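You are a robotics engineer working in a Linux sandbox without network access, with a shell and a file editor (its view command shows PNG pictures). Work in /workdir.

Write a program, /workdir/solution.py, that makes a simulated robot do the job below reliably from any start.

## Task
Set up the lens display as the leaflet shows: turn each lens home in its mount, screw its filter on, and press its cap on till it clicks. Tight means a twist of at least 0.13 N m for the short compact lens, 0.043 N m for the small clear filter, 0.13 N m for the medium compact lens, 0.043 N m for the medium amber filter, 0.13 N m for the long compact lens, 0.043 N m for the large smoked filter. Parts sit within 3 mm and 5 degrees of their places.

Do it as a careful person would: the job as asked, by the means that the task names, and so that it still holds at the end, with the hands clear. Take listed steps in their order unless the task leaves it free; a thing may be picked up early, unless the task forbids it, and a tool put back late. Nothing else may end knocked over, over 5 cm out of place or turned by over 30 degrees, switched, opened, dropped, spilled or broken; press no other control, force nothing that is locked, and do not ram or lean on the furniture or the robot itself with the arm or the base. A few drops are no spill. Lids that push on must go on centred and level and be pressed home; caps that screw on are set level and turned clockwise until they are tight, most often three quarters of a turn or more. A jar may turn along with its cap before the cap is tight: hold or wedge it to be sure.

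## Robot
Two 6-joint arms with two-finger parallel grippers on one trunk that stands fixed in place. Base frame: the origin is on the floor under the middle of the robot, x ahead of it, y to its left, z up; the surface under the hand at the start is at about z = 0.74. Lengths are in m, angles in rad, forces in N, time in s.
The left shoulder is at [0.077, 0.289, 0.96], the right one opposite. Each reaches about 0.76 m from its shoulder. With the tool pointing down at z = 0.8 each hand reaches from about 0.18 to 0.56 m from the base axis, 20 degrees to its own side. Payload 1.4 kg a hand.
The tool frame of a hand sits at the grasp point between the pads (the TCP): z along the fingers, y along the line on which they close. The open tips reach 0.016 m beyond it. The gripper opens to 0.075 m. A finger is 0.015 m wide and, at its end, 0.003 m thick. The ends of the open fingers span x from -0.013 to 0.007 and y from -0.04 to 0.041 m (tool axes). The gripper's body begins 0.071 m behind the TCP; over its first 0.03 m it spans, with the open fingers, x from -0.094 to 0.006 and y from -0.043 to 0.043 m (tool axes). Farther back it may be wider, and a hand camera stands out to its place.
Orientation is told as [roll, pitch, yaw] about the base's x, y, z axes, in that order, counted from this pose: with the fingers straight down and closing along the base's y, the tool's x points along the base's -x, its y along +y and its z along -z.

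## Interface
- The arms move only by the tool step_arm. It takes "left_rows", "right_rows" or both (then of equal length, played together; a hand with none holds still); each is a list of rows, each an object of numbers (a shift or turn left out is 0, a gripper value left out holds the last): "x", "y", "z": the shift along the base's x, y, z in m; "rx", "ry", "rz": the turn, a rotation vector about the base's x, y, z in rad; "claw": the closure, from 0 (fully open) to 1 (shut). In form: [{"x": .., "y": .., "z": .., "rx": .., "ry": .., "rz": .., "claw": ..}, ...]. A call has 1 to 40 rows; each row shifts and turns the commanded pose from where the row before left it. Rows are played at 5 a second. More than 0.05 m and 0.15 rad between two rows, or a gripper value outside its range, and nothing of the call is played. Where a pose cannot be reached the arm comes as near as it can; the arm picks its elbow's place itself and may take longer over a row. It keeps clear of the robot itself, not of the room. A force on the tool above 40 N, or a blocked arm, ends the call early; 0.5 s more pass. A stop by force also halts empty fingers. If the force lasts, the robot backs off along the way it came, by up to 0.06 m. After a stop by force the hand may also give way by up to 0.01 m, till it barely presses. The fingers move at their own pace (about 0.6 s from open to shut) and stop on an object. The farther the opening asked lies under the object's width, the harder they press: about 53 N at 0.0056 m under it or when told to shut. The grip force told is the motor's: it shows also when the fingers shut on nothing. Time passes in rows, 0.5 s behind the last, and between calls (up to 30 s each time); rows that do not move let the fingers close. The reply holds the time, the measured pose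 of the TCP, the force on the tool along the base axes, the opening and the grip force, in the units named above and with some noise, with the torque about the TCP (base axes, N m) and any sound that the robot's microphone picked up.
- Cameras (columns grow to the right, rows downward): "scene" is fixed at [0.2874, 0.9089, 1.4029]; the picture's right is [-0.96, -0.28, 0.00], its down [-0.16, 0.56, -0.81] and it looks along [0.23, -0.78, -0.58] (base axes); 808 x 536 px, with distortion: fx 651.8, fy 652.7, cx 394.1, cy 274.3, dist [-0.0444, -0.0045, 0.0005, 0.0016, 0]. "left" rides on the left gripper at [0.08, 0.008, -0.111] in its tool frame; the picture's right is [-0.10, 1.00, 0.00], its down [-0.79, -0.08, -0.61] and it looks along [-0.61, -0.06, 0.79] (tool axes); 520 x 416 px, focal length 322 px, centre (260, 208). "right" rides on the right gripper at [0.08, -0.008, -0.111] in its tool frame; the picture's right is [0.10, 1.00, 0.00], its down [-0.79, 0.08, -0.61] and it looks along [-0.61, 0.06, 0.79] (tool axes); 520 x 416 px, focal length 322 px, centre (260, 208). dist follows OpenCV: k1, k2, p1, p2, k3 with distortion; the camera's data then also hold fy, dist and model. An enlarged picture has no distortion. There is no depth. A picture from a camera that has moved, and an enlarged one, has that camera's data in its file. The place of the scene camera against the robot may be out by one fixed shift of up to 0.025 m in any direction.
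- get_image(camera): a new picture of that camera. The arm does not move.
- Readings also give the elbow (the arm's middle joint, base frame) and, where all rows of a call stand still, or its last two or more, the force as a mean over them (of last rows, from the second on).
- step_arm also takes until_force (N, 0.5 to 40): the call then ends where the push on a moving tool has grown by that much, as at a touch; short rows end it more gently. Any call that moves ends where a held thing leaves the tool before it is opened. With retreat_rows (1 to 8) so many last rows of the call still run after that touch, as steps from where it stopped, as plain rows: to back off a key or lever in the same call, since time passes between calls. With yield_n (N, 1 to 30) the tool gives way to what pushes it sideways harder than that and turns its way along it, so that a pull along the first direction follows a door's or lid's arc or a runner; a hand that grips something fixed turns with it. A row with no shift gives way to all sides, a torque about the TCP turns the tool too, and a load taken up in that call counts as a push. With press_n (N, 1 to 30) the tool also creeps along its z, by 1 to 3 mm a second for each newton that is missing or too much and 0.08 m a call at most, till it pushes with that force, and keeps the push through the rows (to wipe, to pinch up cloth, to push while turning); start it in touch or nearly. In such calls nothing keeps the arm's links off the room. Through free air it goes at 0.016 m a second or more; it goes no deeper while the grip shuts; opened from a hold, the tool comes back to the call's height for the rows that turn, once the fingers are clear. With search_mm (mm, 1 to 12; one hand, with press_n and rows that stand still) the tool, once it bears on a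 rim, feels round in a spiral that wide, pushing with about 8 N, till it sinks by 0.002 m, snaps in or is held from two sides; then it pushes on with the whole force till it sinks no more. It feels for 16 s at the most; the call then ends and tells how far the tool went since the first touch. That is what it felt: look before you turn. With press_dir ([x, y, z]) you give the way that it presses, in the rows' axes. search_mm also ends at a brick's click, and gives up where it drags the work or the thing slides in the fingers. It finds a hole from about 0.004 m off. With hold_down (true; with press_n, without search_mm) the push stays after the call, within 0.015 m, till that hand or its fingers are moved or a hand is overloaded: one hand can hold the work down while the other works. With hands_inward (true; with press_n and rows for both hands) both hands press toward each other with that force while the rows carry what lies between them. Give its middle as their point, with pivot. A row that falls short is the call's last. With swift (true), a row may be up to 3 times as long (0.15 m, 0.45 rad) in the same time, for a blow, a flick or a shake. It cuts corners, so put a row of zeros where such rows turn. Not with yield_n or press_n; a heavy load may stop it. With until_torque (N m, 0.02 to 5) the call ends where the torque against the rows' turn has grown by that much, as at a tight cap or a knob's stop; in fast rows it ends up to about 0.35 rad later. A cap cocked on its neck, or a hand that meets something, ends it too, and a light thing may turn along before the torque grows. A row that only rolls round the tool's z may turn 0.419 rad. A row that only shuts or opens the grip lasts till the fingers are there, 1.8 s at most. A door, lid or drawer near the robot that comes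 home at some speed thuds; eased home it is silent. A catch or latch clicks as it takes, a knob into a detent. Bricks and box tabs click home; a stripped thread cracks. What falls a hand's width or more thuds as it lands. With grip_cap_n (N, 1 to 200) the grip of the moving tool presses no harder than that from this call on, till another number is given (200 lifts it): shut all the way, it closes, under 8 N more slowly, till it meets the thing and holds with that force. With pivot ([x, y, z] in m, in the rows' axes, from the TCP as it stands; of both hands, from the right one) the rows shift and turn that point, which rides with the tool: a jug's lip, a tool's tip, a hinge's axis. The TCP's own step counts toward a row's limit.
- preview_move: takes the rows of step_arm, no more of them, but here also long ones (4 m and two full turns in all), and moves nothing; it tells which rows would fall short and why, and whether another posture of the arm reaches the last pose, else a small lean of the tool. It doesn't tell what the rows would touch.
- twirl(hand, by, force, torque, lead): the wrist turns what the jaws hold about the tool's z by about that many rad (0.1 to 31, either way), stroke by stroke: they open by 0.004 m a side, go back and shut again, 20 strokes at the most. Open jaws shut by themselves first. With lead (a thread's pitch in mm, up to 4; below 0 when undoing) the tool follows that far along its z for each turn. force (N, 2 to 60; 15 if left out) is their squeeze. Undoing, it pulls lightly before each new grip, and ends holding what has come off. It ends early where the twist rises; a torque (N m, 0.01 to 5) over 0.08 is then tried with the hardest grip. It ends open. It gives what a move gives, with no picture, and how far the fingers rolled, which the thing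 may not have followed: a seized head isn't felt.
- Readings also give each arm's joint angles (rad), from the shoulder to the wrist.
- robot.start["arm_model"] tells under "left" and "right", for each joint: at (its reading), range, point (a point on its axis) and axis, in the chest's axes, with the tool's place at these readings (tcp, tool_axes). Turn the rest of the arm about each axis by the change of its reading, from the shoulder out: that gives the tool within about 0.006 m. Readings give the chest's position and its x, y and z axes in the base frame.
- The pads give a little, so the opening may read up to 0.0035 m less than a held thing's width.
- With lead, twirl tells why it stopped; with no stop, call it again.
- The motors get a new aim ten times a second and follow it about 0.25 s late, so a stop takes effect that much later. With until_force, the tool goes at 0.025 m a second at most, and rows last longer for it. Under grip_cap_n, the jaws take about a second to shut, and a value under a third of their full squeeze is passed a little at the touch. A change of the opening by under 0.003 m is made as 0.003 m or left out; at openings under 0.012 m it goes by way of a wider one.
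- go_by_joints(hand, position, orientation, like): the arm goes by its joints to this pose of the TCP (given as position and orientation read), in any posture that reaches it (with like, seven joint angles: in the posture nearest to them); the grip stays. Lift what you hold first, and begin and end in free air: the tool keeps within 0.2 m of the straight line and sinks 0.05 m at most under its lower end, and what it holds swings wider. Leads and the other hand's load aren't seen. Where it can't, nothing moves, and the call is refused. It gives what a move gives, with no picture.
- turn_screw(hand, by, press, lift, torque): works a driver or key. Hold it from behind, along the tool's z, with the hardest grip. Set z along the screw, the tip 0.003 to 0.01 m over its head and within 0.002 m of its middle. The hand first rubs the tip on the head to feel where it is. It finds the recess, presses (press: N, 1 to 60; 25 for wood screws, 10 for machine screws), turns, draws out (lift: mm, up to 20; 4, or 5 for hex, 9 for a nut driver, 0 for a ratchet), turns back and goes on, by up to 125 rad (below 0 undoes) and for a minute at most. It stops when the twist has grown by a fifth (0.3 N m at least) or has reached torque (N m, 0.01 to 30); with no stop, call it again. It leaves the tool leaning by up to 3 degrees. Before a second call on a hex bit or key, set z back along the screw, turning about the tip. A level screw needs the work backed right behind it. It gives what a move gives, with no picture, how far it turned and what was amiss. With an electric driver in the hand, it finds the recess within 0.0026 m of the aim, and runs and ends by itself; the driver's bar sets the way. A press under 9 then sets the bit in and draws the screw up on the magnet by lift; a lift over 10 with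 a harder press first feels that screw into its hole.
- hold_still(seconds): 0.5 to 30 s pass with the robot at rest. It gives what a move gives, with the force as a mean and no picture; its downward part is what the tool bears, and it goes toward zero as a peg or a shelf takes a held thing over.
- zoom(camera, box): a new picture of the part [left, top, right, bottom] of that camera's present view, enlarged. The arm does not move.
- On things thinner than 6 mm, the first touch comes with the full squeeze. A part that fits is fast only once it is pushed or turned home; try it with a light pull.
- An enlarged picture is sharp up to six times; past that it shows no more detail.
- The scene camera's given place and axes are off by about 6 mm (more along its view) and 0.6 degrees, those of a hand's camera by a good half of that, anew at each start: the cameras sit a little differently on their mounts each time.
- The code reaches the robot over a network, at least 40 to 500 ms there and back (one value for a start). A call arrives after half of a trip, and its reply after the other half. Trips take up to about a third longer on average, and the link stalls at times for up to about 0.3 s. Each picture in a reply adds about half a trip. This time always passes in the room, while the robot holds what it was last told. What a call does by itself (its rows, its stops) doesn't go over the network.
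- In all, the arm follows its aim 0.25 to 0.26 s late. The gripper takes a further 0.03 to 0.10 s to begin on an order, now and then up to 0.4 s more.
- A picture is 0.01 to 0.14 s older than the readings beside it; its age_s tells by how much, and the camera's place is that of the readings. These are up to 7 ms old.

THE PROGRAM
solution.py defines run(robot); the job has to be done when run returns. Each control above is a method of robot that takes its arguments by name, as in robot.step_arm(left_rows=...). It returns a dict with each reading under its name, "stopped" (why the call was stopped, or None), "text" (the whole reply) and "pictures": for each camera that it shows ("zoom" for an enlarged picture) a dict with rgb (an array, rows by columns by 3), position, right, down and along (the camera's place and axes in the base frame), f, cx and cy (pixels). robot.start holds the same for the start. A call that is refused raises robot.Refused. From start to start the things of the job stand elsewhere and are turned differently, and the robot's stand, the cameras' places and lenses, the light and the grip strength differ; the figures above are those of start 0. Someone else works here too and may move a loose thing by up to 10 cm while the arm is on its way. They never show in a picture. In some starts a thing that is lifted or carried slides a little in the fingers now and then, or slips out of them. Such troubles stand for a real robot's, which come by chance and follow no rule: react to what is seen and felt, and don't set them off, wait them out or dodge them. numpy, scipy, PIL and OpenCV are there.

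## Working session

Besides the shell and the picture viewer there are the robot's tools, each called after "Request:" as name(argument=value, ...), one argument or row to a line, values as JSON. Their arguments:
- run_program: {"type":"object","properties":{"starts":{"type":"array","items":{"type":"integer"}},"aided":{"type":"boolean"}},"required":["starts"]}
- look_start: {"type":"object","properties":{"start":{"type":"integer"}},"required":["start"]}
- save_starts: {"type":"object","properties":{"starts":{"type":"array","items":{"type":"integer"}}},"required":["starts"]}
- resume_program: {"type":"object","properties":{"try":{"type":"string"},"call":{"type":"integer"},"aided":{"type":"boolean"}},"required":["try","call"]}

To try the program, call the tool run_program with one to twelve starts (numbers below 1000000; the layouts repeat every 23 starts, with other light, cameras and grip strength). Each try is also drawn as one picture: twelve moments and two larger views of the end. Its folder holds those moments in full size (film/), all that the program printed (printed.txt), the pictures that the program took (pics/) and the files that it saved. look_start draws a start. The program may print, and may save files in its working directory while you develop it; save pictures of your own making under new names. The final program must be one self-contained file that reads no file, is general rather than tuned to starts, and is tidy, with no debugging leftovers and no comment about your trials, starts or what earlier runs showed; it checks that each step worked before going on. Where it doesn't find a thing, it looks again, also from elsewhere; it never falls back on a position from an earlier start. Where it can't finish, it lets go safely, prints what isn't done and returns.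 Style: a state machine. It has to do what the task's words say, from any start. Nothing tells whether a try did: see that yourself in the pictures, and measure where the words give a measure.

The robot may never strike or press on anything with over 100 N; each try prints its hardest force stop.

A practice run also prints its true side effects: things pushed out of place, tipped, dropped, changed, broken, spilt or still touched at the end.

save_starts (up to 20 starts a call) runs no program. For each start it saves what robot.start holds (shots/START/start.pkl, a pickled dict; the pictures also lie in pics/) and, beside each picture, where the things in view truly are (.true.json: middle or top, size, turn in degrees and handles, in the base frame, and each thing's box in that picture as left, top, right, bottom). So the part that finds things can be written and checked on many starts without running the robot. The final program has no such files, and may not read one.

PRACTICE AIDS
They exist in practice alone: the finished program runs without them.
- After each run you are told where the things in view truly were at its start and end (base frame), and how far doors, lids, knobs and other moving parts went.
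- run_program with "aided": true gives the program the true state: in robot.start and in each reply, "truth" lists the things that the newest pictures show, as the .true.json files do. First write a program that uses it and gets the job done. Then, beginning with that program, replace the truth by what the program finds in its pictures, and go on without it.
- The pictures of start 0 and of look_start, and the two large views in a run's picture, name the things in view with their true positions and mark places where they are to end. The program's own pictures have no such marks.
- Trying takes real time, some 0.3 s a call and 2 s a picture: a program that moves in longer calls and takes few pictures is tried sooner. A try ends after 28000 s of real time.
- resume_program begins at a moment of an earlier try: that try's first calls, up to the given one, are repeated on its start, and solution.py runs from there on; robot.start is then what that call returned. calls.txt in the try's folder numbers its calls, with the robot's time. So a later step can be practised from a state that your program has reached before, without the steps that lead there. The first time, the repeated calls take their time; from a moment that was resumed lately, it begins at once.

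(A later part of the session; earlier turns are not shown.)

Request:
run_program(
  starts=[0,1,2,3,4,5,6,7,8,9,10,11],
  aided=true,
)

```text
start 0: the program crashed; ended at 7 s after 6 calls; force stops 0; side effects: none; picture: runs/021_start0/film.png
truly, at the start (base frame, m): lens display rail middle [0.382, 0.076, 0.752], turned 2.0 degrees; short compact lens middle [0.513, 0.229, 0.76], turned 151.0 degrees; small clear filter middle [0.485, -0.248, 0.759], turned -85.0 degrees; small pinch cap middle [0.503, -0.138, 0.759], turned -80.0 degrees; medium compact lens middle [0.601, 0.127, 0.767], turned -83.0 degrees; medium amber filter middle [0.393, -0.117, 0.759], turned -65.0 degrees; medium pinch cap middle [0.549, -0.203, 0.759], turned -66.0 degrees; long compact lens middle [0.75, 0.514, 0.769], turned -56.0 degrees; large smoked filter middle [0.439, -0.182, 0.759], turned -45.0 degrees; large pinch cap middle [0.457, -0.072, 0.759], turned -52.0 degrees; filter board middle [0.471, -0.16, 0.747], turned -55.0 degrees; lens holder middle [0.535, 0.42, 0.747], turned -122.0 degrees
truly, at the end (base frame, m): lens display rail middle [0.382, 0.076, 0.752], turned 2.0 degrees; short compact lens middle [0.513, 0.229, 0.76], turned 151.0 degrees; small pinch cap middle [0.503, -0.138, 0.759], turned -80.0 degrees; medium compact lens middle [0.601, 0.127, 0.767], turned -83.0 degrees; medium amber filter middle [0.393, -0.117, 0.759], turned -65.0 degrees; medium pinch cap middle [0.549, -0.203, 0.759], turned -66.0 degrees; long compact lens middle [0.75, 0.514, 0.769], turned -56.0 degrees; large smoked filter middle [0.439, -0.182, 0.759], turned -45.0 degrees; large pinch cap middle [0.457, -0.072, 0.759], turned -52.0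 degrees; lens holder middle [0.535, 0.42, 0.747], turned -122.0 degrees; filter board middle [0.471, -0.16, 0.747], turned -55.0 degrees
Traceback (most recent call last):
  File "solution.py", line 408, in run
    a.joint(lookpose(h,pt,dist,tilt),claw=0); pic(a,'survey')
    ~~~~~~~^^^^^^^^^^^^^^^^^^^^^^^^^^^^^^^^^
  File "solution.py", line 356, in joint
    q=ik(s.h,t.p,t.R); q0=s.q(); n=int(np.abs(q-q0).max()/0.09)+1; s.play([q0+(q-q0)*k/n for k in range(1,n+1)],**kw)
                                              ~^~~
TypeError: unsupported operand type(s) for -: 'NoneType' and 'float'

start 1: the program crashed; ended at 6 s after 6 calls; force stops 0; side effects: none; picture: runs/021_start1/film.png
truly, at the start (base frame, m): lens display rail middle [0.567, 0.031, 0.752], turned 125.0 degrees; short compact lens middle [0.402, 0.322, 0.76], turned 156.0 degrees; small clear filter middle [0.487, -0.404, 0.759], turned -102.0 degrees; small pinch cap middle [0.538, -0.304, 0.759], turned -97.0 degrees; medium compact lens middle [0.688, 0.483, 0.767], turned 142.0 degrees; medium amber filter middle [0.439, -0.251, 0.759], turned -82.0 degrees; medium pinch cap middle [0.562, -0.38, 0.759], turned -83.0 degrees; long compact lens middle [0.641, 0.272, 0.769], turned -130.0 degrees; large smoked filter middle [0.463, -0.327, 0.759], turned -62.0 degrees; large pinch cap middle [0.513, -0.228, 0.759], turned -69.0 degrees; filter board middle [0.5, -0.316, 0.747], turned -72.0 degrees; lens holder middle [0.591, 0.331, 0.747], turned -133.0 degrees
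truly, at the end (base frame, m): lens display rail middle [0.567, 0.031, 0.752], turned 125.0 degrees; short compact lens middle [0.402, 0.322, 0.76], turned 156.0 degrees; small clear filter middle [0.487, -0.404, 0.759], turned -102.0 degrees; small pinch cap middle [0.538, -0.304, 0.759], turned -97.0 degrees; medium compact lens middle [0.688, 0.483, 0.767], turned 142.0 degrees; medium amber filter middle [0.439, -0.251, 0.759], turned -82.0 degrees; medium pinch cap middle [0.562, -0.38, 0.759], turned -83.0 degrees; long compact lens middle [0.641, 0.272, 0.769], turned -130.0 degrees; large smoked filter middle [0.463, -0.327, 0.759], turned -62.0 degrees; large pinch cap middle [0.513, -0.228, 0.759], turned -69.0 degrees; lens holder middle [0.591, 0.331, 0.747], turned -133.0 degrees; filter board middle [0.5, -0.316, 0.747], turned -72.0 degrees
Traceback (most recent call last):
  File "solution.py", line 408, in run
    a.joint(lookpose(h,pt,dist,tilt),claw=0); pic(a,'survey')
    ~~~~~~~^^^^^^^^^^^^^^^^^^^^^^^^^^^^^^^^^
  File "solution.py", line 356, in joint
    q=ik(s.h,t.p,t.R); q0=s.q(); n=int(np.abs(q-q0).max()/0.09)+1; s.play([q0+(q-q0)*k/n for k in range(1,n+1)],**kw)
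                                              ~^~~
TypeError: unsupported operand type(s) for -: 'NoneType' and 'float'

start 2: the program crashed; ended at 5 s after 6 calls; force stops 0; side effects: none; picture: runs/021_start2/film.png
truly, at the start (base frame, m): lens display rail middle [0.427, 0.17, 0.752], turned 152.0 degrees; short compact lens middle [0.648, 0.399, 0.76], turned -88.0 degrees; small clear filter middle [0.558, -0.193, 0.759], turned -67.0 degrees; small pinch cap middle [0.542, -0.083, 0.759], turned -62.0 degrees; medium compact lens middle [0.454, 0.461, 0.767], turned -150.0 degrees; medium amber filter middle [0.431, -0.097, 0.759], turned -47.0 degrees; medium pinch cap middle [0.605, -0.131, 0.759], turned -48.0 degrees; long compact lens middle [0.637, 0.285, 0.769], turned -113.0 degrees; large smoked filter middle [0.495, -0.145, 0.759], turned -27.0 degrees; large pinch cap middle [0.478, -0.034, 0.759], turned -34.0 degrees; lens holder middle [0.535, 0.42, 0.747], turned -122.0 degrees; filter board middle [0.518, -0.114, 0.747], turned -37.0 degrees; leaflet middle [0.802, 0.206, 0.873], turned -92.0 degrees
truly, at the end (base frame, m): lens display rail middle [0.427, 0.17, 0.752], turned 152.0 degrees; short compact lens middle [0.648, 0.399, 0.76], turned -88.0 degrees; small clear filter middle [0.558, -0.193, 0.759], turned -67.0 degrees; small pinch cap middle [0.542, -0.083, 0.759], turned -62.0 degrees; medium compact lens middle [0.454, 0.461, 0.767], turned -150.0 degrees; medium amber filter middle [0.431, -0.097, 0.759], turned -47.0 degrees; medium pinch cap middle [0.605, -0.131, 0.759], turned -48.0 degrees; long compact lens middle [0.637, 0.285, 0.769], turned -113.0 degrees; large smoked filter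 middle [0.495, -0.145, 0.759], turned -27.0 degrees; lens holder middle [0.535, 0.42, 0.747], turned -122.0 degrees; leaflet middle [0.802, 0.206, 0.873], turned -92.0 degrees
Traceback (most recent call last):
  File "solution.py", line 408, in run
    a.joint(lookpose(h,pt,dist,tilt),claw=0); pic(a,'survey')
    ~~~~~~~^^^^^^^^^^^^^^^^^^^^^^^^^^^^^^^^^
  File "solution.py", line 356, in joint
    q=ik(s.h,t.p,t.R); q0=s.q(); n=int(np.abs(q-q0).max()/0.09)+1; s.play([q0+(q-q0)*k/n for k in range(1,n+1)],**kw)
                                              ~^~~
TypeError: unsupported operand type(s) for -: 'NoneType' and 'float'

start 3: the program crashed; ended at 6 s after 6 calls; force stops 0; side effects: none; picture: runs/021_start3/film.png
truly, at the start (base frame, m): lens display rail middle [0.376, 0.106, 0.752], turned -38.0 degrees; short compact lens middle [0.621, 0.018, 0.76], turned 67.0 degrees; small clear filter middle [0.56, -0.304, 0.759], turned -81.0 degrees; small pinch cap middle [0.57, -0.193, 0.759], turned -76.0 degrees; medium compact lens middle [0.533, 0.286, 0.767], turned -155.0 degrees; medium amber filter middle [0.459, -0.18, 0.759], turned -61.0 degrees; medium pinch cap middle [0.621, -0.255, 0.759], turned -62.0 degrees; long compact lens middle [0.645, 0.241, 0.769], turned 117.0 degrees; large smoked filter middle [0.51, -0.242, 0.759], turned -41.0 degrees; large pinch cap middle [0.52, -0.131, 0.759], turned -48.0 degrees; filter board middle [0.54, -0.217, 0.747], turned -51.0 degrees
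truly, at the end (base frame, m): lens display rail middle [0.376, 0.106, 0.752], turned -38.0 degrees; short compact lens middle [0.621, 0.018, 0.76], turned 67.0 degrees; small clear filter middle [0.56, -0.304, 0.759], turned -81.0 degrees; small pinch cap middle [0.57, -0.193, 0.759], turned -76.0 degrees; medium compact lens middle [0.533, 0.286, 0.767], turned -155.0 degrees; medium amber filter middle [0.459, -0.18, 0.759], turned -61.0 degrees; long compact lens middle [0.645, 0.241, 0.769], turned 117.0 degrees; large smoked filter middle [0.51, -0.242, 0.759], turned -41.0 degrees; lens holder middle [0.57, 0.41, 0.747], turned -154.0 degrees
Traceback (most recent call last):
  File "solution.py", line 408, in run
    a.joint(lookpose(h,pt,dist,tilt),claw=0); pic(a,'survey')
    ~~~~~~~^^^^^^^^^^^^^^^^^^^^^^^^^^^^^^^^^
  File "solution.py", line 356, in joint
    q=ik(s.h,t.p,t.R); q0=s.q(); n=int(np.abs(q-q0).max()/0.09)+1; s.play([q0+(q-q0)*k/n for k in range(1,n+1)],**kw)
                                              ~^~~
TypeError: unsupported operand type(s) for -: 'NoneType' and 'float'

start 4: the program crashed; ended at 6 s after 6 calls; force stops 0; side effects: none; picture: runs/021_start4/film.png
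truly, at the start (base frame, m): lens display rail middle [0.355, 0.052, 0.752], turned -11.0 degrees; short compact lens middle [0.601, 0.058, 0.76], turned -154.0 degrees; small clear filter middle [0.434, -0.403, 0.759], turned -97.0 degrees; small pinch cap middle [0.475, -0.299, 0.759], turned -92.0 degrees; medium compact lens middle [0.649, 0.33, 0.767], turned 29.0 degrees; medium amber filter middle [0.371, -0.256, 0.759], turned -77.0 degrees; medium pinch cap middle [0.506, -0.372, 0.759], turned -78.0 degrees; long compact lens middle [0.593, 0.473, 0.773], turned 83.0 degrees; large smoked filter middle [0.403, -0.329, 0.759], turned -57.0 degrees; large pinch cap middle [0.443, -0.225, 0.759], turned -64.0 degrees; filter board middle [0.439, -0.314, 0.747], turned -67.0 degrees
truly, at the end (base frame, m): lens display rail middle [0.355, 0.052, 0.752], turned -11.0 degrees; short compact lens middle [0.601, 0.058, 0.76], turned -154.0 degrees; small clear filter middle [0.434, -0.403, 0.759], turned -97.0 degrees; small pinch cap middle [0.475, -0.299, 0.759], turned -92.0 degrees; medium compact lens middle [0.649, 0.33, 0.767], turned 29.0 degrees; medium amber filter middle [0.371, -0.256, 0.759], turned -77.0 degrees; medium pinch cap middle [0.506, -0.372, 0.759], turned -78.0 degrees; long compact lens middle [0.593, 0.473, 0.773], turned 83.0 degrees; large smoked filter middle [0.403, -0.329, 0.759], turned -57.0 degrees; large pinch cap middle [0.443, -0.225, 0.759], turned -64.0 degrees; lens holder middle [0.542, 0.362, 0.747], turned -147.0 degrees; filter board middle [0.439, -0.314, 0.747], turned -67.0 degrees
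Traceback (most recent call last):
  File "solution.py", line 408, in run
    a.joint(lookpose(h,pt,dist,tilt),claw=0); pic(a,'survey')
    ~~~~~~~^^^^^^^^^^^^^^^^^^^^^^^^^^^^^^^^^
  File "solution.py", line 356, in joint
    q=ik(s.h,t.p,t.R); q0=s.q(); n=int(np.abs(q-q0).max()/0.09)+1; s.play([q0+(q-q0)*k/n for k in range(1,n+1)],**kw)
                                              ~^~~
TypeError: unsupported operand type(s) for -: 'NoneType' and 'float'

start 5: the program crashed; ended at 6 s after 6 calls; force stops 0; side effects: none; picture: runs/021_start5/film.png
truly, at the start (base frame, m): lens display rail middle [0.357, 0.151, 0.752], turned 19.0 degrees; short compact lens middle [0.439, 0.396, 0.76], turned -125.0 degrees; small clear filter middle [0.445, -0.238, 0.759], turned -82.0 degrees; small pinch cap middle [0.456, -0.127, 0.759], turned -77.0 degrees; medium compact lens middle [0.626, 0.171, 0.767], turned 123.0 degrees; medium amber filter middle [0.346, -0.113, 0.759], turned -62.0 degrees; medium pinch cap middle [0.506, -0.19, 0.759], turned -63.0 degrees; long compact lens middle [0.674, 0.571, 0.769], turned -90.0 degrees; large smoked filter middle [0.395, -0.176, 0.759], turned -42.0 degrees; large pinch cap middle [0.407, -0.064, 0.759], turned -49.0 degrees; filter board middle [0.426, -0.151, 0.747], turned -52.0 degrees
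truly, at the end (base frame, m): lens display rail middle [0.357, 0.151, 0.752], turned 19.0 degrees; short compact lens middle [0.439, 0.396, 0.76], turned -125.0 degrees; small clear filter middle [0.445, -0.238, 0.759], turned -82.0 degrees; small pinch cap middle [0.456, -0.127, 0.759], turned -77.0 degrees; medium compact lens middle [0.626, 0.171, 0.767], turned 123.0 degrees; medium amber filter middle [0.346, -0.113, 0.759], turned -62.0 degrees; long compact lens middle [0.674, 0.571, 0.769], turned -90.0 degrees; large smoked filter middle [0.395, -0.176, 0.759], turned -42.0 degrees; large pinch cap middle [0.407, -0.064, 0.759], turned -49.0 degrees; filter board middle [0.426, -0.151, 0.747], turned -52.0 degrees; lens holder middle [0.535, 0.42, 0.747], turned -122.0 degrees
Traceback (most recent call last):
  File "solution.py", line 408, in run
    a.joint(lookpose(h,pt,dist,tilt),claw=0); pic(a,'survey')
    ~~~~~~~^^^^^^^^^^^^^^^^^^^^^^^^^^^^^^^^^
  File "solution.py", line 356, in joint
    q=ik(s.h,t.p,t.R); q0=s.q(); n=int(np.abs(q-q0).max()/0.09)+1; s.play([q0+(q-q0)*k/n for k in range(1,n+1)],**kw)
                                              ~^~~
TypeError: unsupported operand type(s) for -: 'NoneType' and 'float'

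start 6: the program crashed; ended at 6 s after 6 calls; force stops 0; side effects: none; picture: runs/021_start6/film.png
truly, at the start (base frame, m): lens display rail middle [0.512, 0.142, 0.752], turned 14.0 degrees; short compact lens middle [0.59, 0.528, 0.765], turned 78.0 degrees; small clear filter middle [0.472, -0.279, 0.759], turned -63.0 degrees; small pinch cap middle [0.447, -0.171, 0.759], turned -58.0 degrees; medium compact lens middle [0.626, 0.37, 0.767], turned 105.0 degrees; medium amber filter middle [0.337, -0.193, 0.759], turned -43.0 degrees; medium pinch cap middle [0.514, -0.214, 0.759], turned -44.0 degrees; long compact lens middle [0.388, 0.295, 0.769], turned 32.0 degrees; large smoked filter middle [0.405, -0.236, 0.759], turned -23.0 degrees; large pinch cap middle [0.379, -0.127, 0.759], turned -30.0 degrees; lens holder middle [0.517, 0.434, 0.747], turned -104.0 degrees; filter board middle [0.426, -0.203, 0.747], turned -33.0 degrees
truly, at the end (base frame, m): lens display rail middle [0.512, 0.142, 0.752], turned 14.0 degrees; short compact lens middle [0.59, 0.528, 0.765], turned 78.0 degrees; small clear filter middle [0.472, -0.279, 0.759], turned -63.0 degrees; small pinch cap middle [0.447, -0.171, 0.759], turned -58.0 degrees; medium compact lens middle [0.626, 0.37, 0.767], turned 105.0 degrees; medium amber filter middle [0.337, -0.193, 0.759], turned -43.0 degrees; medium pinch cap middle [0.514, -0.214, 0.759], turned -44.0 degrees; long compact lens middle [0.388, 0.295, 0.769], turned 32.0 degrees; large smoked filter middle [0.405, -0.236, 0.759], turned -23.0 degrees; large pinch cap middle [0.379, -0.127, 0.759], turned -30.0 degrees; lens holder middle [0.517, 0.434, 0.747], turned -104.0 degrees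; filter board middle [0.426, -0.203, 0.747], turned -33.0 degrees
Traceback (most recent call last):
  File "solution.py", line 408, in run
    a.joint(lookpose(h,pt,dist,tilt),claw=0); pic(a,'survey')
    ~~~~~~~^^^^^^^^^^^^^^^^^^^^^^^^^^^^^^^^^
  File "solution.py", line 356, in joint
    q=ik(s.h,t.p,t.R); q0=s.q(); n=int(np.abs(q-q0).max()/0.09)+1; s.play([q0+(q-q0)*k/n for k in range(1,n+1)],**kw)
                                              ~^~~
TypeError: unsupported operand type(s) for -: 'NoneType' and 'float'

start 7: the program crashed; ended at 5 s after 6 calls; force stops 0; side effects: none; picture: runs/021_start7/film.png
truly, at the start (base frame, m): lens display rail middle [0.431, 0.135, 0.752], turned -110.0 degrees; short compact lens middle [0.68, 0.307, 0.76], turned 99.0 degrees; small clear filter middle [0.499, -0.307, 0.759], turned -103.0 degrees; small pinch cap middle [0.551, -0.208, 0.759], turned -98.0 degrees; medium compact lens middle [0.36, 0.336, 0.767], turned 109.0 degrees; medium amber filter middle [0.453, -0.154, 0.759], turned -83.0 degrees; medium pinch cap middle [0.574, -0.285, 0.759], turned -84.0 degrees; long compact lens middle [0.595, 0.218, 0.769], turned 103.0 degrees; large smoked filter middle [0.476, -0.23, 0.759], turned -63.0 degrees; large pinch cap middle [0.528, -0.132, 0.759], turned -70.0 degrees; lens holder middle [0.535, 0.42, 0.747], turned -122.0 degrees; filter board middle [0.513, -0.219, 0.747], turned -73.0 degrees
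truly, at the end (base frame, m): lens display rail middle [0.431, 0.135, 0.752], turned -110.0 degrees; short compact lens middle [0.68, 0.307, 0.76], turned 99.0 degrees; small clear filter middle [0.499, -0.307, 0.759], turned -103.0 degrees; small pinch cap middle [0.551, -0.208, 0.759], turned -98.0 degrees; medium compact lens middle [0.36, 0.336, 0.767], turned 109.0 degrees; medium amber filter middle [0.453, -0.154, 0.759], turned -83.0 degrees; medium pinch cap middle [0.574, -0.285, 0.759], turned -84.0 degrees; long compact lens middle [0.595, 0.218, 0.769], turned 103.0 degrees; large smoked filter middle [0.476, -0.23, 0.759], turned -63.0 degrees; large pinch cap middle [0.528, -0.132, 0.759], turned -70.0 degrees; lens holder middle [0.535, 0.42, 0.747], turned -122.0 degrees
Traceback (most recent call last):
  File "solution.py", line 408, in run
    a.joint(lookpose(h,pt,dist,tilt),claw=0); pic(a,'survey')
    ~~~~~~~^^^^^^^^^^^^^^^^^^^^^^^^^^^^^^^^^
  File "solution.py", line 356, in joint
    q=ik(s.h,t.p,t.R); q0=s.q(); n=int(np.abs(q-q0).max()/0.09)+1; s.play([q0+(q-q0)*k/n for k in range(1,n+1)],**kw)
                                              ~^~~
TypeError: unsupported operand type(s) for -: 'NoneType' and 'float'

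start 8: the program crashed; ended at 6 s after 6 calls; force stops 0; side effects: none; picture: runs/021_start8/film.png
truly, at the start (base frame, m): lens display rail middle [0.474, 0.027, 0.752], turned -172.0 degrees; short compact lens middle [0.691, 0.035, 0.76], turned -12.0 degrees; small clear filter middle [0.463, -0.388, 0.759], turned -109.0 degrees; small pinch cap middle [0.524, -0.294, 0.759], turned -104.0 degrees; medium compact lens middle [0.566, 0.386, 0.767], turned -86.0 degrees; medium amber filter middle [0.432, -0.231, 0.759], turned -89.0 degrees; medium pinch cap middle [0.539, -0.373, 0.759], turned -90.0 degrees; long compact lens middle [0.644, 0.165, 0.769], turned 12.0 degrees; large smoked filter middle [0.448, -0.309, 0.759], turned -69.0 degrees; large pinch cap middle [0.509, -0.216, 0.759], turned -76.0 degrees; filter board middle [0.486, -0.302, 0.747], turned -79.0 degrees; lens holder middle [0.585, 0.27, 0.747], turned -122.0 degrees
truly, at the end (base frame, m): lens display rail middle [0.474, 0.027, 0.752], turned -172.0 degrees; short compact lens middle [0.691, 0.035, 0.76], turned -12.0 degrees; small clear filter middle [0.463, -0.388, 0.759], turned -109.0 degrees; small pinch cap middle [0.524, -0.294, 0.759], turned -104.0 degrees; medium compact lens middle [0.566, 0.386, 0.767], turned -86.0 degrees; medium amber filter middle [0.432, -0.231, 0.759], turned -89.0 degrees; medium pinch cap middle [0.539, -0.373, 0.759], turned -90.0 degrees; long compact lens middle [0.644, 0.165, 0.769], turned 12.0 degrees; large smoked filter middle [0.448, -0.309, 0.759], turned -69.0 degrees; large pinch cap middle [0.509, -0.216, 0.759], turned -76.0 degrees; filter board middle [0.486, -0.302, 0.747], turned -79.0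 degrees; lens holder middle [0.585, 0.27, 0.747], turned -122.0 degrees
Traceback (most recent call last):
  File "solution.py", line 408, in run
    a.joint(lookpose(h,pt,dist,tilt),claw=0); pic(a,'survey')
    ~~~~~~~^^^^^^^^^^^^^^^^^^^^^^^^^^^^^^^^^
  File "solution.py", line 356, in joint
    q=ik(s.h,t.p,t.R); q0=s.q(); n=int(np.abs(q-q0).max()/0.09)+1; s.play([q0+(q-q0)*k/n for k in range(1,n+1)],**kw)
                                              ~^~~
TypeError: unsupported operand type(s) for -: 'NoneType' and 'float'

start 9: the program crashed; ended at 6 s after 6 calls; force stops 0; side effects: none; picture: runs/021_start9/film.png
truly, at the start (base frame, m): lens display rail middle [0.512, 0.101, 0.752], turned -17.0 degrees; short compact lens middle [0.476, 0.41, 0.764], turned -101.0 degrees; small clear filter middle [0.5, -0.309, 0.759], turned -64.0 degrees; small pinch cap middle [0.477, -0.2, 0.759], turned -59.0 degrees; medium compact lens middle [0.66, 0.303, 0.767], turned -149.0 degrees; medium amber filter middle [0.367, -0.219, 0.759], turned -44.0 degrees; medium pinch cap middle [0.543, -0.244, 0.759], turned -45.0 degrees; long compact lens middle [0.673, 0.437, 0.769], turned -52.0 degrees; large smoked filter middle [0.433, -0.264, 0.759], turned -24.0 degrees; large pinch cap middle [0.411, -0.155, 0.759], turned -31.0 degrees; filter board middle [0.455, -0.232, 0.747], turned -34.0 degrees; lens holder middle [0.516, 0.375, 0.747], turned -112.0 degrees
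truly, at the end (base frame, m): lens display rail middle [0.512, 0.101, 0.752], turned -17.0 degrees; short compact lens middle [0.476, 0.41, 0.764], turned -101.0 degrees; small clear filter middle [0.5, -0.309, 0.759], turned -64.0 degrees; small pinch cap middle [0.477, -0.2, 0.759], turned -59.0 degrees; medium compact lens middle [0.66, 0.303, 0.767], turned -149.0 degrees; medium pinch cap middle [0.543, -0.244, 0.759], turned -45.0 degrees; long compact lens middle [0.673, 0.437, 0.769], turned -52.0 degrees; large smoked filter middle [0.433, -0.264, 0.759], turned -24.0 degrees; large pinch cap middle [0.411, -0.155, 0.759], turned -31.0 degrees; lens holder middle [0.516, 0.375, 0.747], turned -112.0 degrees; filter board middle [0.455, -0.232, 0.747], turned -34.0 degrees
Traceback (most recent call last):
  File "solution.py", line 408, in run
    a.joint(lookpose(h,pt,dist,tilt),claw=0); pic(a,'survey')
    ~~~~~~~^^^^^^^^^^^^^^^^^^^^^^^^^^^^^^^^^
  File "solution.py", line 356, in joint
    q=ik(s.h,t.p,t.R); q0=s.q(); n=int(np.abs(q-q0).max()/0.09)+1; s.play([q0+(q-q0)*k/n for k in range(1,n+1)],**kw)
                                              ~^~~
TypeError: unsupported operand type(s) for -: 'NoneType' and 'float'

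start 10: the program crashed; ended at 6 s after 6 calls; force stops 0; side effects: none; picture: runs/021_start10/film.png
truly, at the start (base frame, m): lens display rail middle [0.518, 0.132, 0.752], turned 155.0 degrees; short compact lens middle [0.436, 0.516, 0.76], turned -112.0 degrees; small clear filter middle [0.516, -0.228, 0.759], turned -84.0 degrees; small pinch cap middle [0.533, -0.118, 0.759], turned -79.0 degrees; medium compact lens middle [0.666, 0.304, 0.767], turned 121.0 degrees; medium amber filter middle [0.423, -0.098, 0.759], turned -64.0 degrees; medium pinch cap middle [0.58, -0.183, 0.759], turned -65.0 degrees; long compact lens middle [0.546, 0.307, 0.769], turned 50.0 degrees; large smoked filter middle [0.47, -0.163, 0.759], turned -44.0 degrees; large pinch cap middle [0.486, -0.053, 0.759], turned -51.0 degrees; filter board middle [0.501, -0.141, 0.747], turned -54.0 degrees; lens holder middle [0.535, 0.42, 0.747], turned -122.0 degrees
truly, at the end (base frame, m): lens display rail middle [0.518, 0.132, 0.752], turned 155.0 degrees; short compact lens middle [0.436, 0.516, 0.76], turned -112.0 degrees; small clear filter middle [0.516, -0.228, 0.759], turned -84.0 degrees; small pinch cap middle [0.533, -0.118, 0.759], turned -79.0 degrees; medium compact lens middle [0.666, 0.304, 0.767], turned 121.0 degrees; medium amber filter middle [0.423, -0.098, 0.759], turned -64.0 degrees; medium pinch cap middle [0.58, -0.183, 0.759], turned -65.0 degrees; long compact lens middle [0.546, 0.307, 0.769], turned 50.0 degrees; large smoked filter middle [0.47, -0.163, 0.759], turned -44.0 degrees; large pinch cap middle [0.486, -0.053, 0.759], turned -51.0 degrees; lens holder middle [0.535, 0.42, 0.747], turned -122.0 degrees
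Traceback (most recent call last):
  File "solution.py", line 408, in run
    a.joint(lookpose(h,pt,dist,tilt),claw=0); pic(a,'survey')
    ~~~~~~~^^^^^^^^^^^^^^^^^^^^^^^^^^^^^^^^^
  File "solution.py", line 356, in joint
    q=ik(s.h,t.p,t.R); q0=s.q(); n=int(np.abs(q-q0).max()/0.09)+1; s.play([q0+(q-q0)*k/n for k in range(1,n+1)],**kw)
                                              ~^~~
TypeError: unsupported operand type(s) for -: 'NoneType' and 'float'

start 11: the program crashed; ended at 7 s after 6 calls; force stops 0; side effects: none; picture: runs/021_start11/film.png
truly, at the start (base frame, m): lens display rail middle [0.416, 0.201, 0.752], turned 139.0 degrees; short compact lens middle [0.323, 0.383, 0.76], turned -24.0 degrees; small clear filter middle [0.448, -0.235, 0.759], turned -87.0 degrees; small pinch cap middle [0.47, -0.126, 0.759], turned -82.0 degrees; medium compact lens middle [0.635, 0.068, 0.767], turned 100.0 degrees; medium amber filter middle [0.361, -0.101, 0.759], turned -67.0 degrees; medium pinch cap middle [0.514, -0.193, 0.759], turned -68.0 degrees; long compact lens middle [0.607, 0.434, 0.769], turned -171.0 degrees; large smoked filter middle [0.405, -0.168, 0.759], turned -47.0 degrees; large pinch cap middle [0.426, -0.059, 0.759], turned -54.0 degrees; filter board middle [0.437, -0.147, 0.747], turned -57.0 degrees; lens holder middle [0.535, 0.47, 0.747], turned -122.0 degrees
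truly, at the end (base frame, m): lens display rail middle [0.416, 0.201, 0.752], turned 139.0 degrees; short compact lens middle [0.323, 0.383, 0.76], turned -24.0 degrees; small clear filter middle [0.448, -0.235, 0.759], turned -87.0 degrees; small pinch cap middle [0.47, -0.126, 0.759], turned -82.0 degrees; medium compact lens middle [0.635, 0.068, 0.767], turned 100.0 degrees; medium pinch cap middle [0.514, -0.193, 0.759], turned -68.0 degrees; long compact lens middle [0.607, 0.434, 0.769], turned -171.0 degrees; large smoked filter middle [0.405, -0.168, 0.759], turned -47.0 degrees; large pinch cap middle [0.426, -0.059, 0.759], turned -54.0 degrees; lens holder middle [0.535, 0.47, 0.747], turned -122.0 degrees
Traceback (most recent call last):
  File "solution.py", line 408, in run
    a.joint(lookpose(h,pt,dist,tilt),claw=0); pic(a,'survey')
    ~~~~~~~^^^^^^^^^^^^^^^^^^^^^^^^^^^^^^^^^
  File "solution.py", line 356, in joint
    q=ik(s.h,t.p,t.R); q0=s.q(); n=int(np.abs(q-q0).max()/0.09)+1; s.play([q0+(q-q0)*k/n for k in range(1,n+1)],**kw)
                                              ~^~~
TypeError: unsupported operand type(s) for -: 'NoneType' and 'float'
```

```bash
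cd /workdir; ls -l --time-style=full-iso runs/021*/log.pkl runs/021*/solution.py | awk '{print substr($7,1,8),$9}' | tr '\n' ' '
```

```text
21:06:51 runs/021_start0/solution.py 21:06:52 runs/021_start1/solution.py 21:06:37 runs/021_start10/solution.py 21:06:38 runs/021_start11/solution.py 21:07:04 runs/021_start2/solution.py 21:07:05 runs/021_start3/solution.py 21:07:04 runs/021_start4/solution.py 21:07:04 runs/021_start5/solution.py 21:06:50 runs/021_start6/solution.py 21:06:50 runs/021_start7/solution.py 21:06:38 runs/021_start8/solution.py 21:06:38 runs/021_start9/solution.py ls: cannot access 'runs/021*/log.pkl': No such file or directory
```

```bash
cd /workdir; ls; ls dev runs; cat dev/kin.py
```

```text
b.sh
dev
mont.py
pics
runs
shots
solution.py
start0
v
vl.py
dev:
a10.py
a13.py
a17.py
cal1.py
cal2.py
cal_views.pkl
dbg.py
dims.py
e1.py
e10.py
e11.py
e12.py
e13.py
e14.py
e15.py
e16.py
e17.py
e2.py
e3.py
e4.py
e5.py
e6.py
e7.py
e8.py
e9.py
explib.py
kin.py
lay.py
t1.py
t2.py
t3.py
t4.py
vis0.py
x2.py
x3.py

runs:
003_start0
004_start0
005_start0
006_start0
006_start1
006_start2
007_start0
008_start0
009_start0
010_start0
011_start11
011_start13
012_start0
012_start3
012_start5
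013_start0
014_start0
015_start0
016_start7
017_start0
018_start0
019_start0
020_start0
021_start0
021_start1
021_start10
021_start11
021_start2
021_start3
021_start4
021_start5
021_start6
021_start7
021_start8
021_start9
import math
import numpy as np
import cv2
from scipy.spatial.transform import Rotation

UP = np.array([0.0, 0.0, 1.0])
DOWN_AXES = np.diag([-1.0, 1.0, -1.0])
SIDE = {"left": -1.0, "right": 1.0}
LOW = np.array([-2.583, -1.535, 0.035, -1.535, 0.035, -2.059])
HIGH = np.array([3.019, 2.059, 3.054, 1.535, 3.106, 2.059])


def rot(v):
    return cv2.Rodrigues(np.asarray(v, float))[0]


def rotvec(R):
    return Rotation.from_matrix(R).as_rotvec()


def Rx(a):
    c, s = math.cos(a), math.sin(a)
    return np.array([[1, 0, 0], [0, c, -s], [0, s, c]])


def Ry(a):
    c, s = math.cos(a), math.sin(a)
    return np.array([[c, 0, s], [0, 1, 0], [-s, 0, c]])


def Rz(a):
    c, s = math.cos(a), math.sin(a)
    return np.array([[c, -s, 0], [s, c, 0], [0, 0, 1]])


def axes_from_rpy(o):
    return Rz(o[2]) @ Ry(o[1]) @ Rx(o[0]) @ DOWN_AXES


def fk(hand, q):
    s = SIDE[hand]
    H = Rz(s * q[0])
    a, b, c = q[1], q[1] + q[2] - 0.2402, q[1] + q[2] + q[3]
    r = 0.02 + 0.264 * math.sin(a) + 0.25224 * math.sin(b) + 0.0739 * math.sin(c)
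    z = 0.96 + 0.264 * math.cos(a) + 0.25224 * math.cos(b) + 0.0739 * math.cos(c)
    R = H @ Ry(c - math.pi) @ Rx(-s * (q[4] - math.pi / 2)) @ DOWN_AXES @ Rz(s * q[5])
    return np.array([0.06, -0.3 * s, 0]) + H @ [r, 0, z] + R @ [0.044, 0, 0.1664], R


def ik(hand, p, R):
    s = SIDE[hand]
    w = p - R @ [0.044, 0, 0.1664] - [0.06, -0.3 * s, 0.96]
    h = math.atan2(w[1], w[0])
    L = Rz(-h) @ R
    z = L[:, 2]
    t5 = math.asin(max(-1, min(1, z[1])))
    c = math.atan2(z[0], z[2]) % (2 * math.pi)
    M = (Ry(c - math.pi) @ Rx(t5) @ DOWN_AXES).T @ L
    r = math.hypot(w[0], w[1]) - 0.02 - 0.0739 * math.sin(c)
    v = w[2] - 0.0739 * math.cos(c)
    d = math.hypot(r, v)
    k = (d * d - 0.264 ** 2 - 0.25224 ** 2) / (2 * 0.264 * 0.25224)
    if abs(k) > 1:
        return None
    e = math.acos(k)
    a = math.atan2(r, v) - math.atan2(0.25224 * math.sin(e), 0.264 + 0.25224 * math.cos(e))
    return np.array([s * h, a, e + 0.2402, c - a - e - 0.2402, math.pi / 2 - s * t5, s * math.atan2(M[1, 0], M[0, 0])])
```

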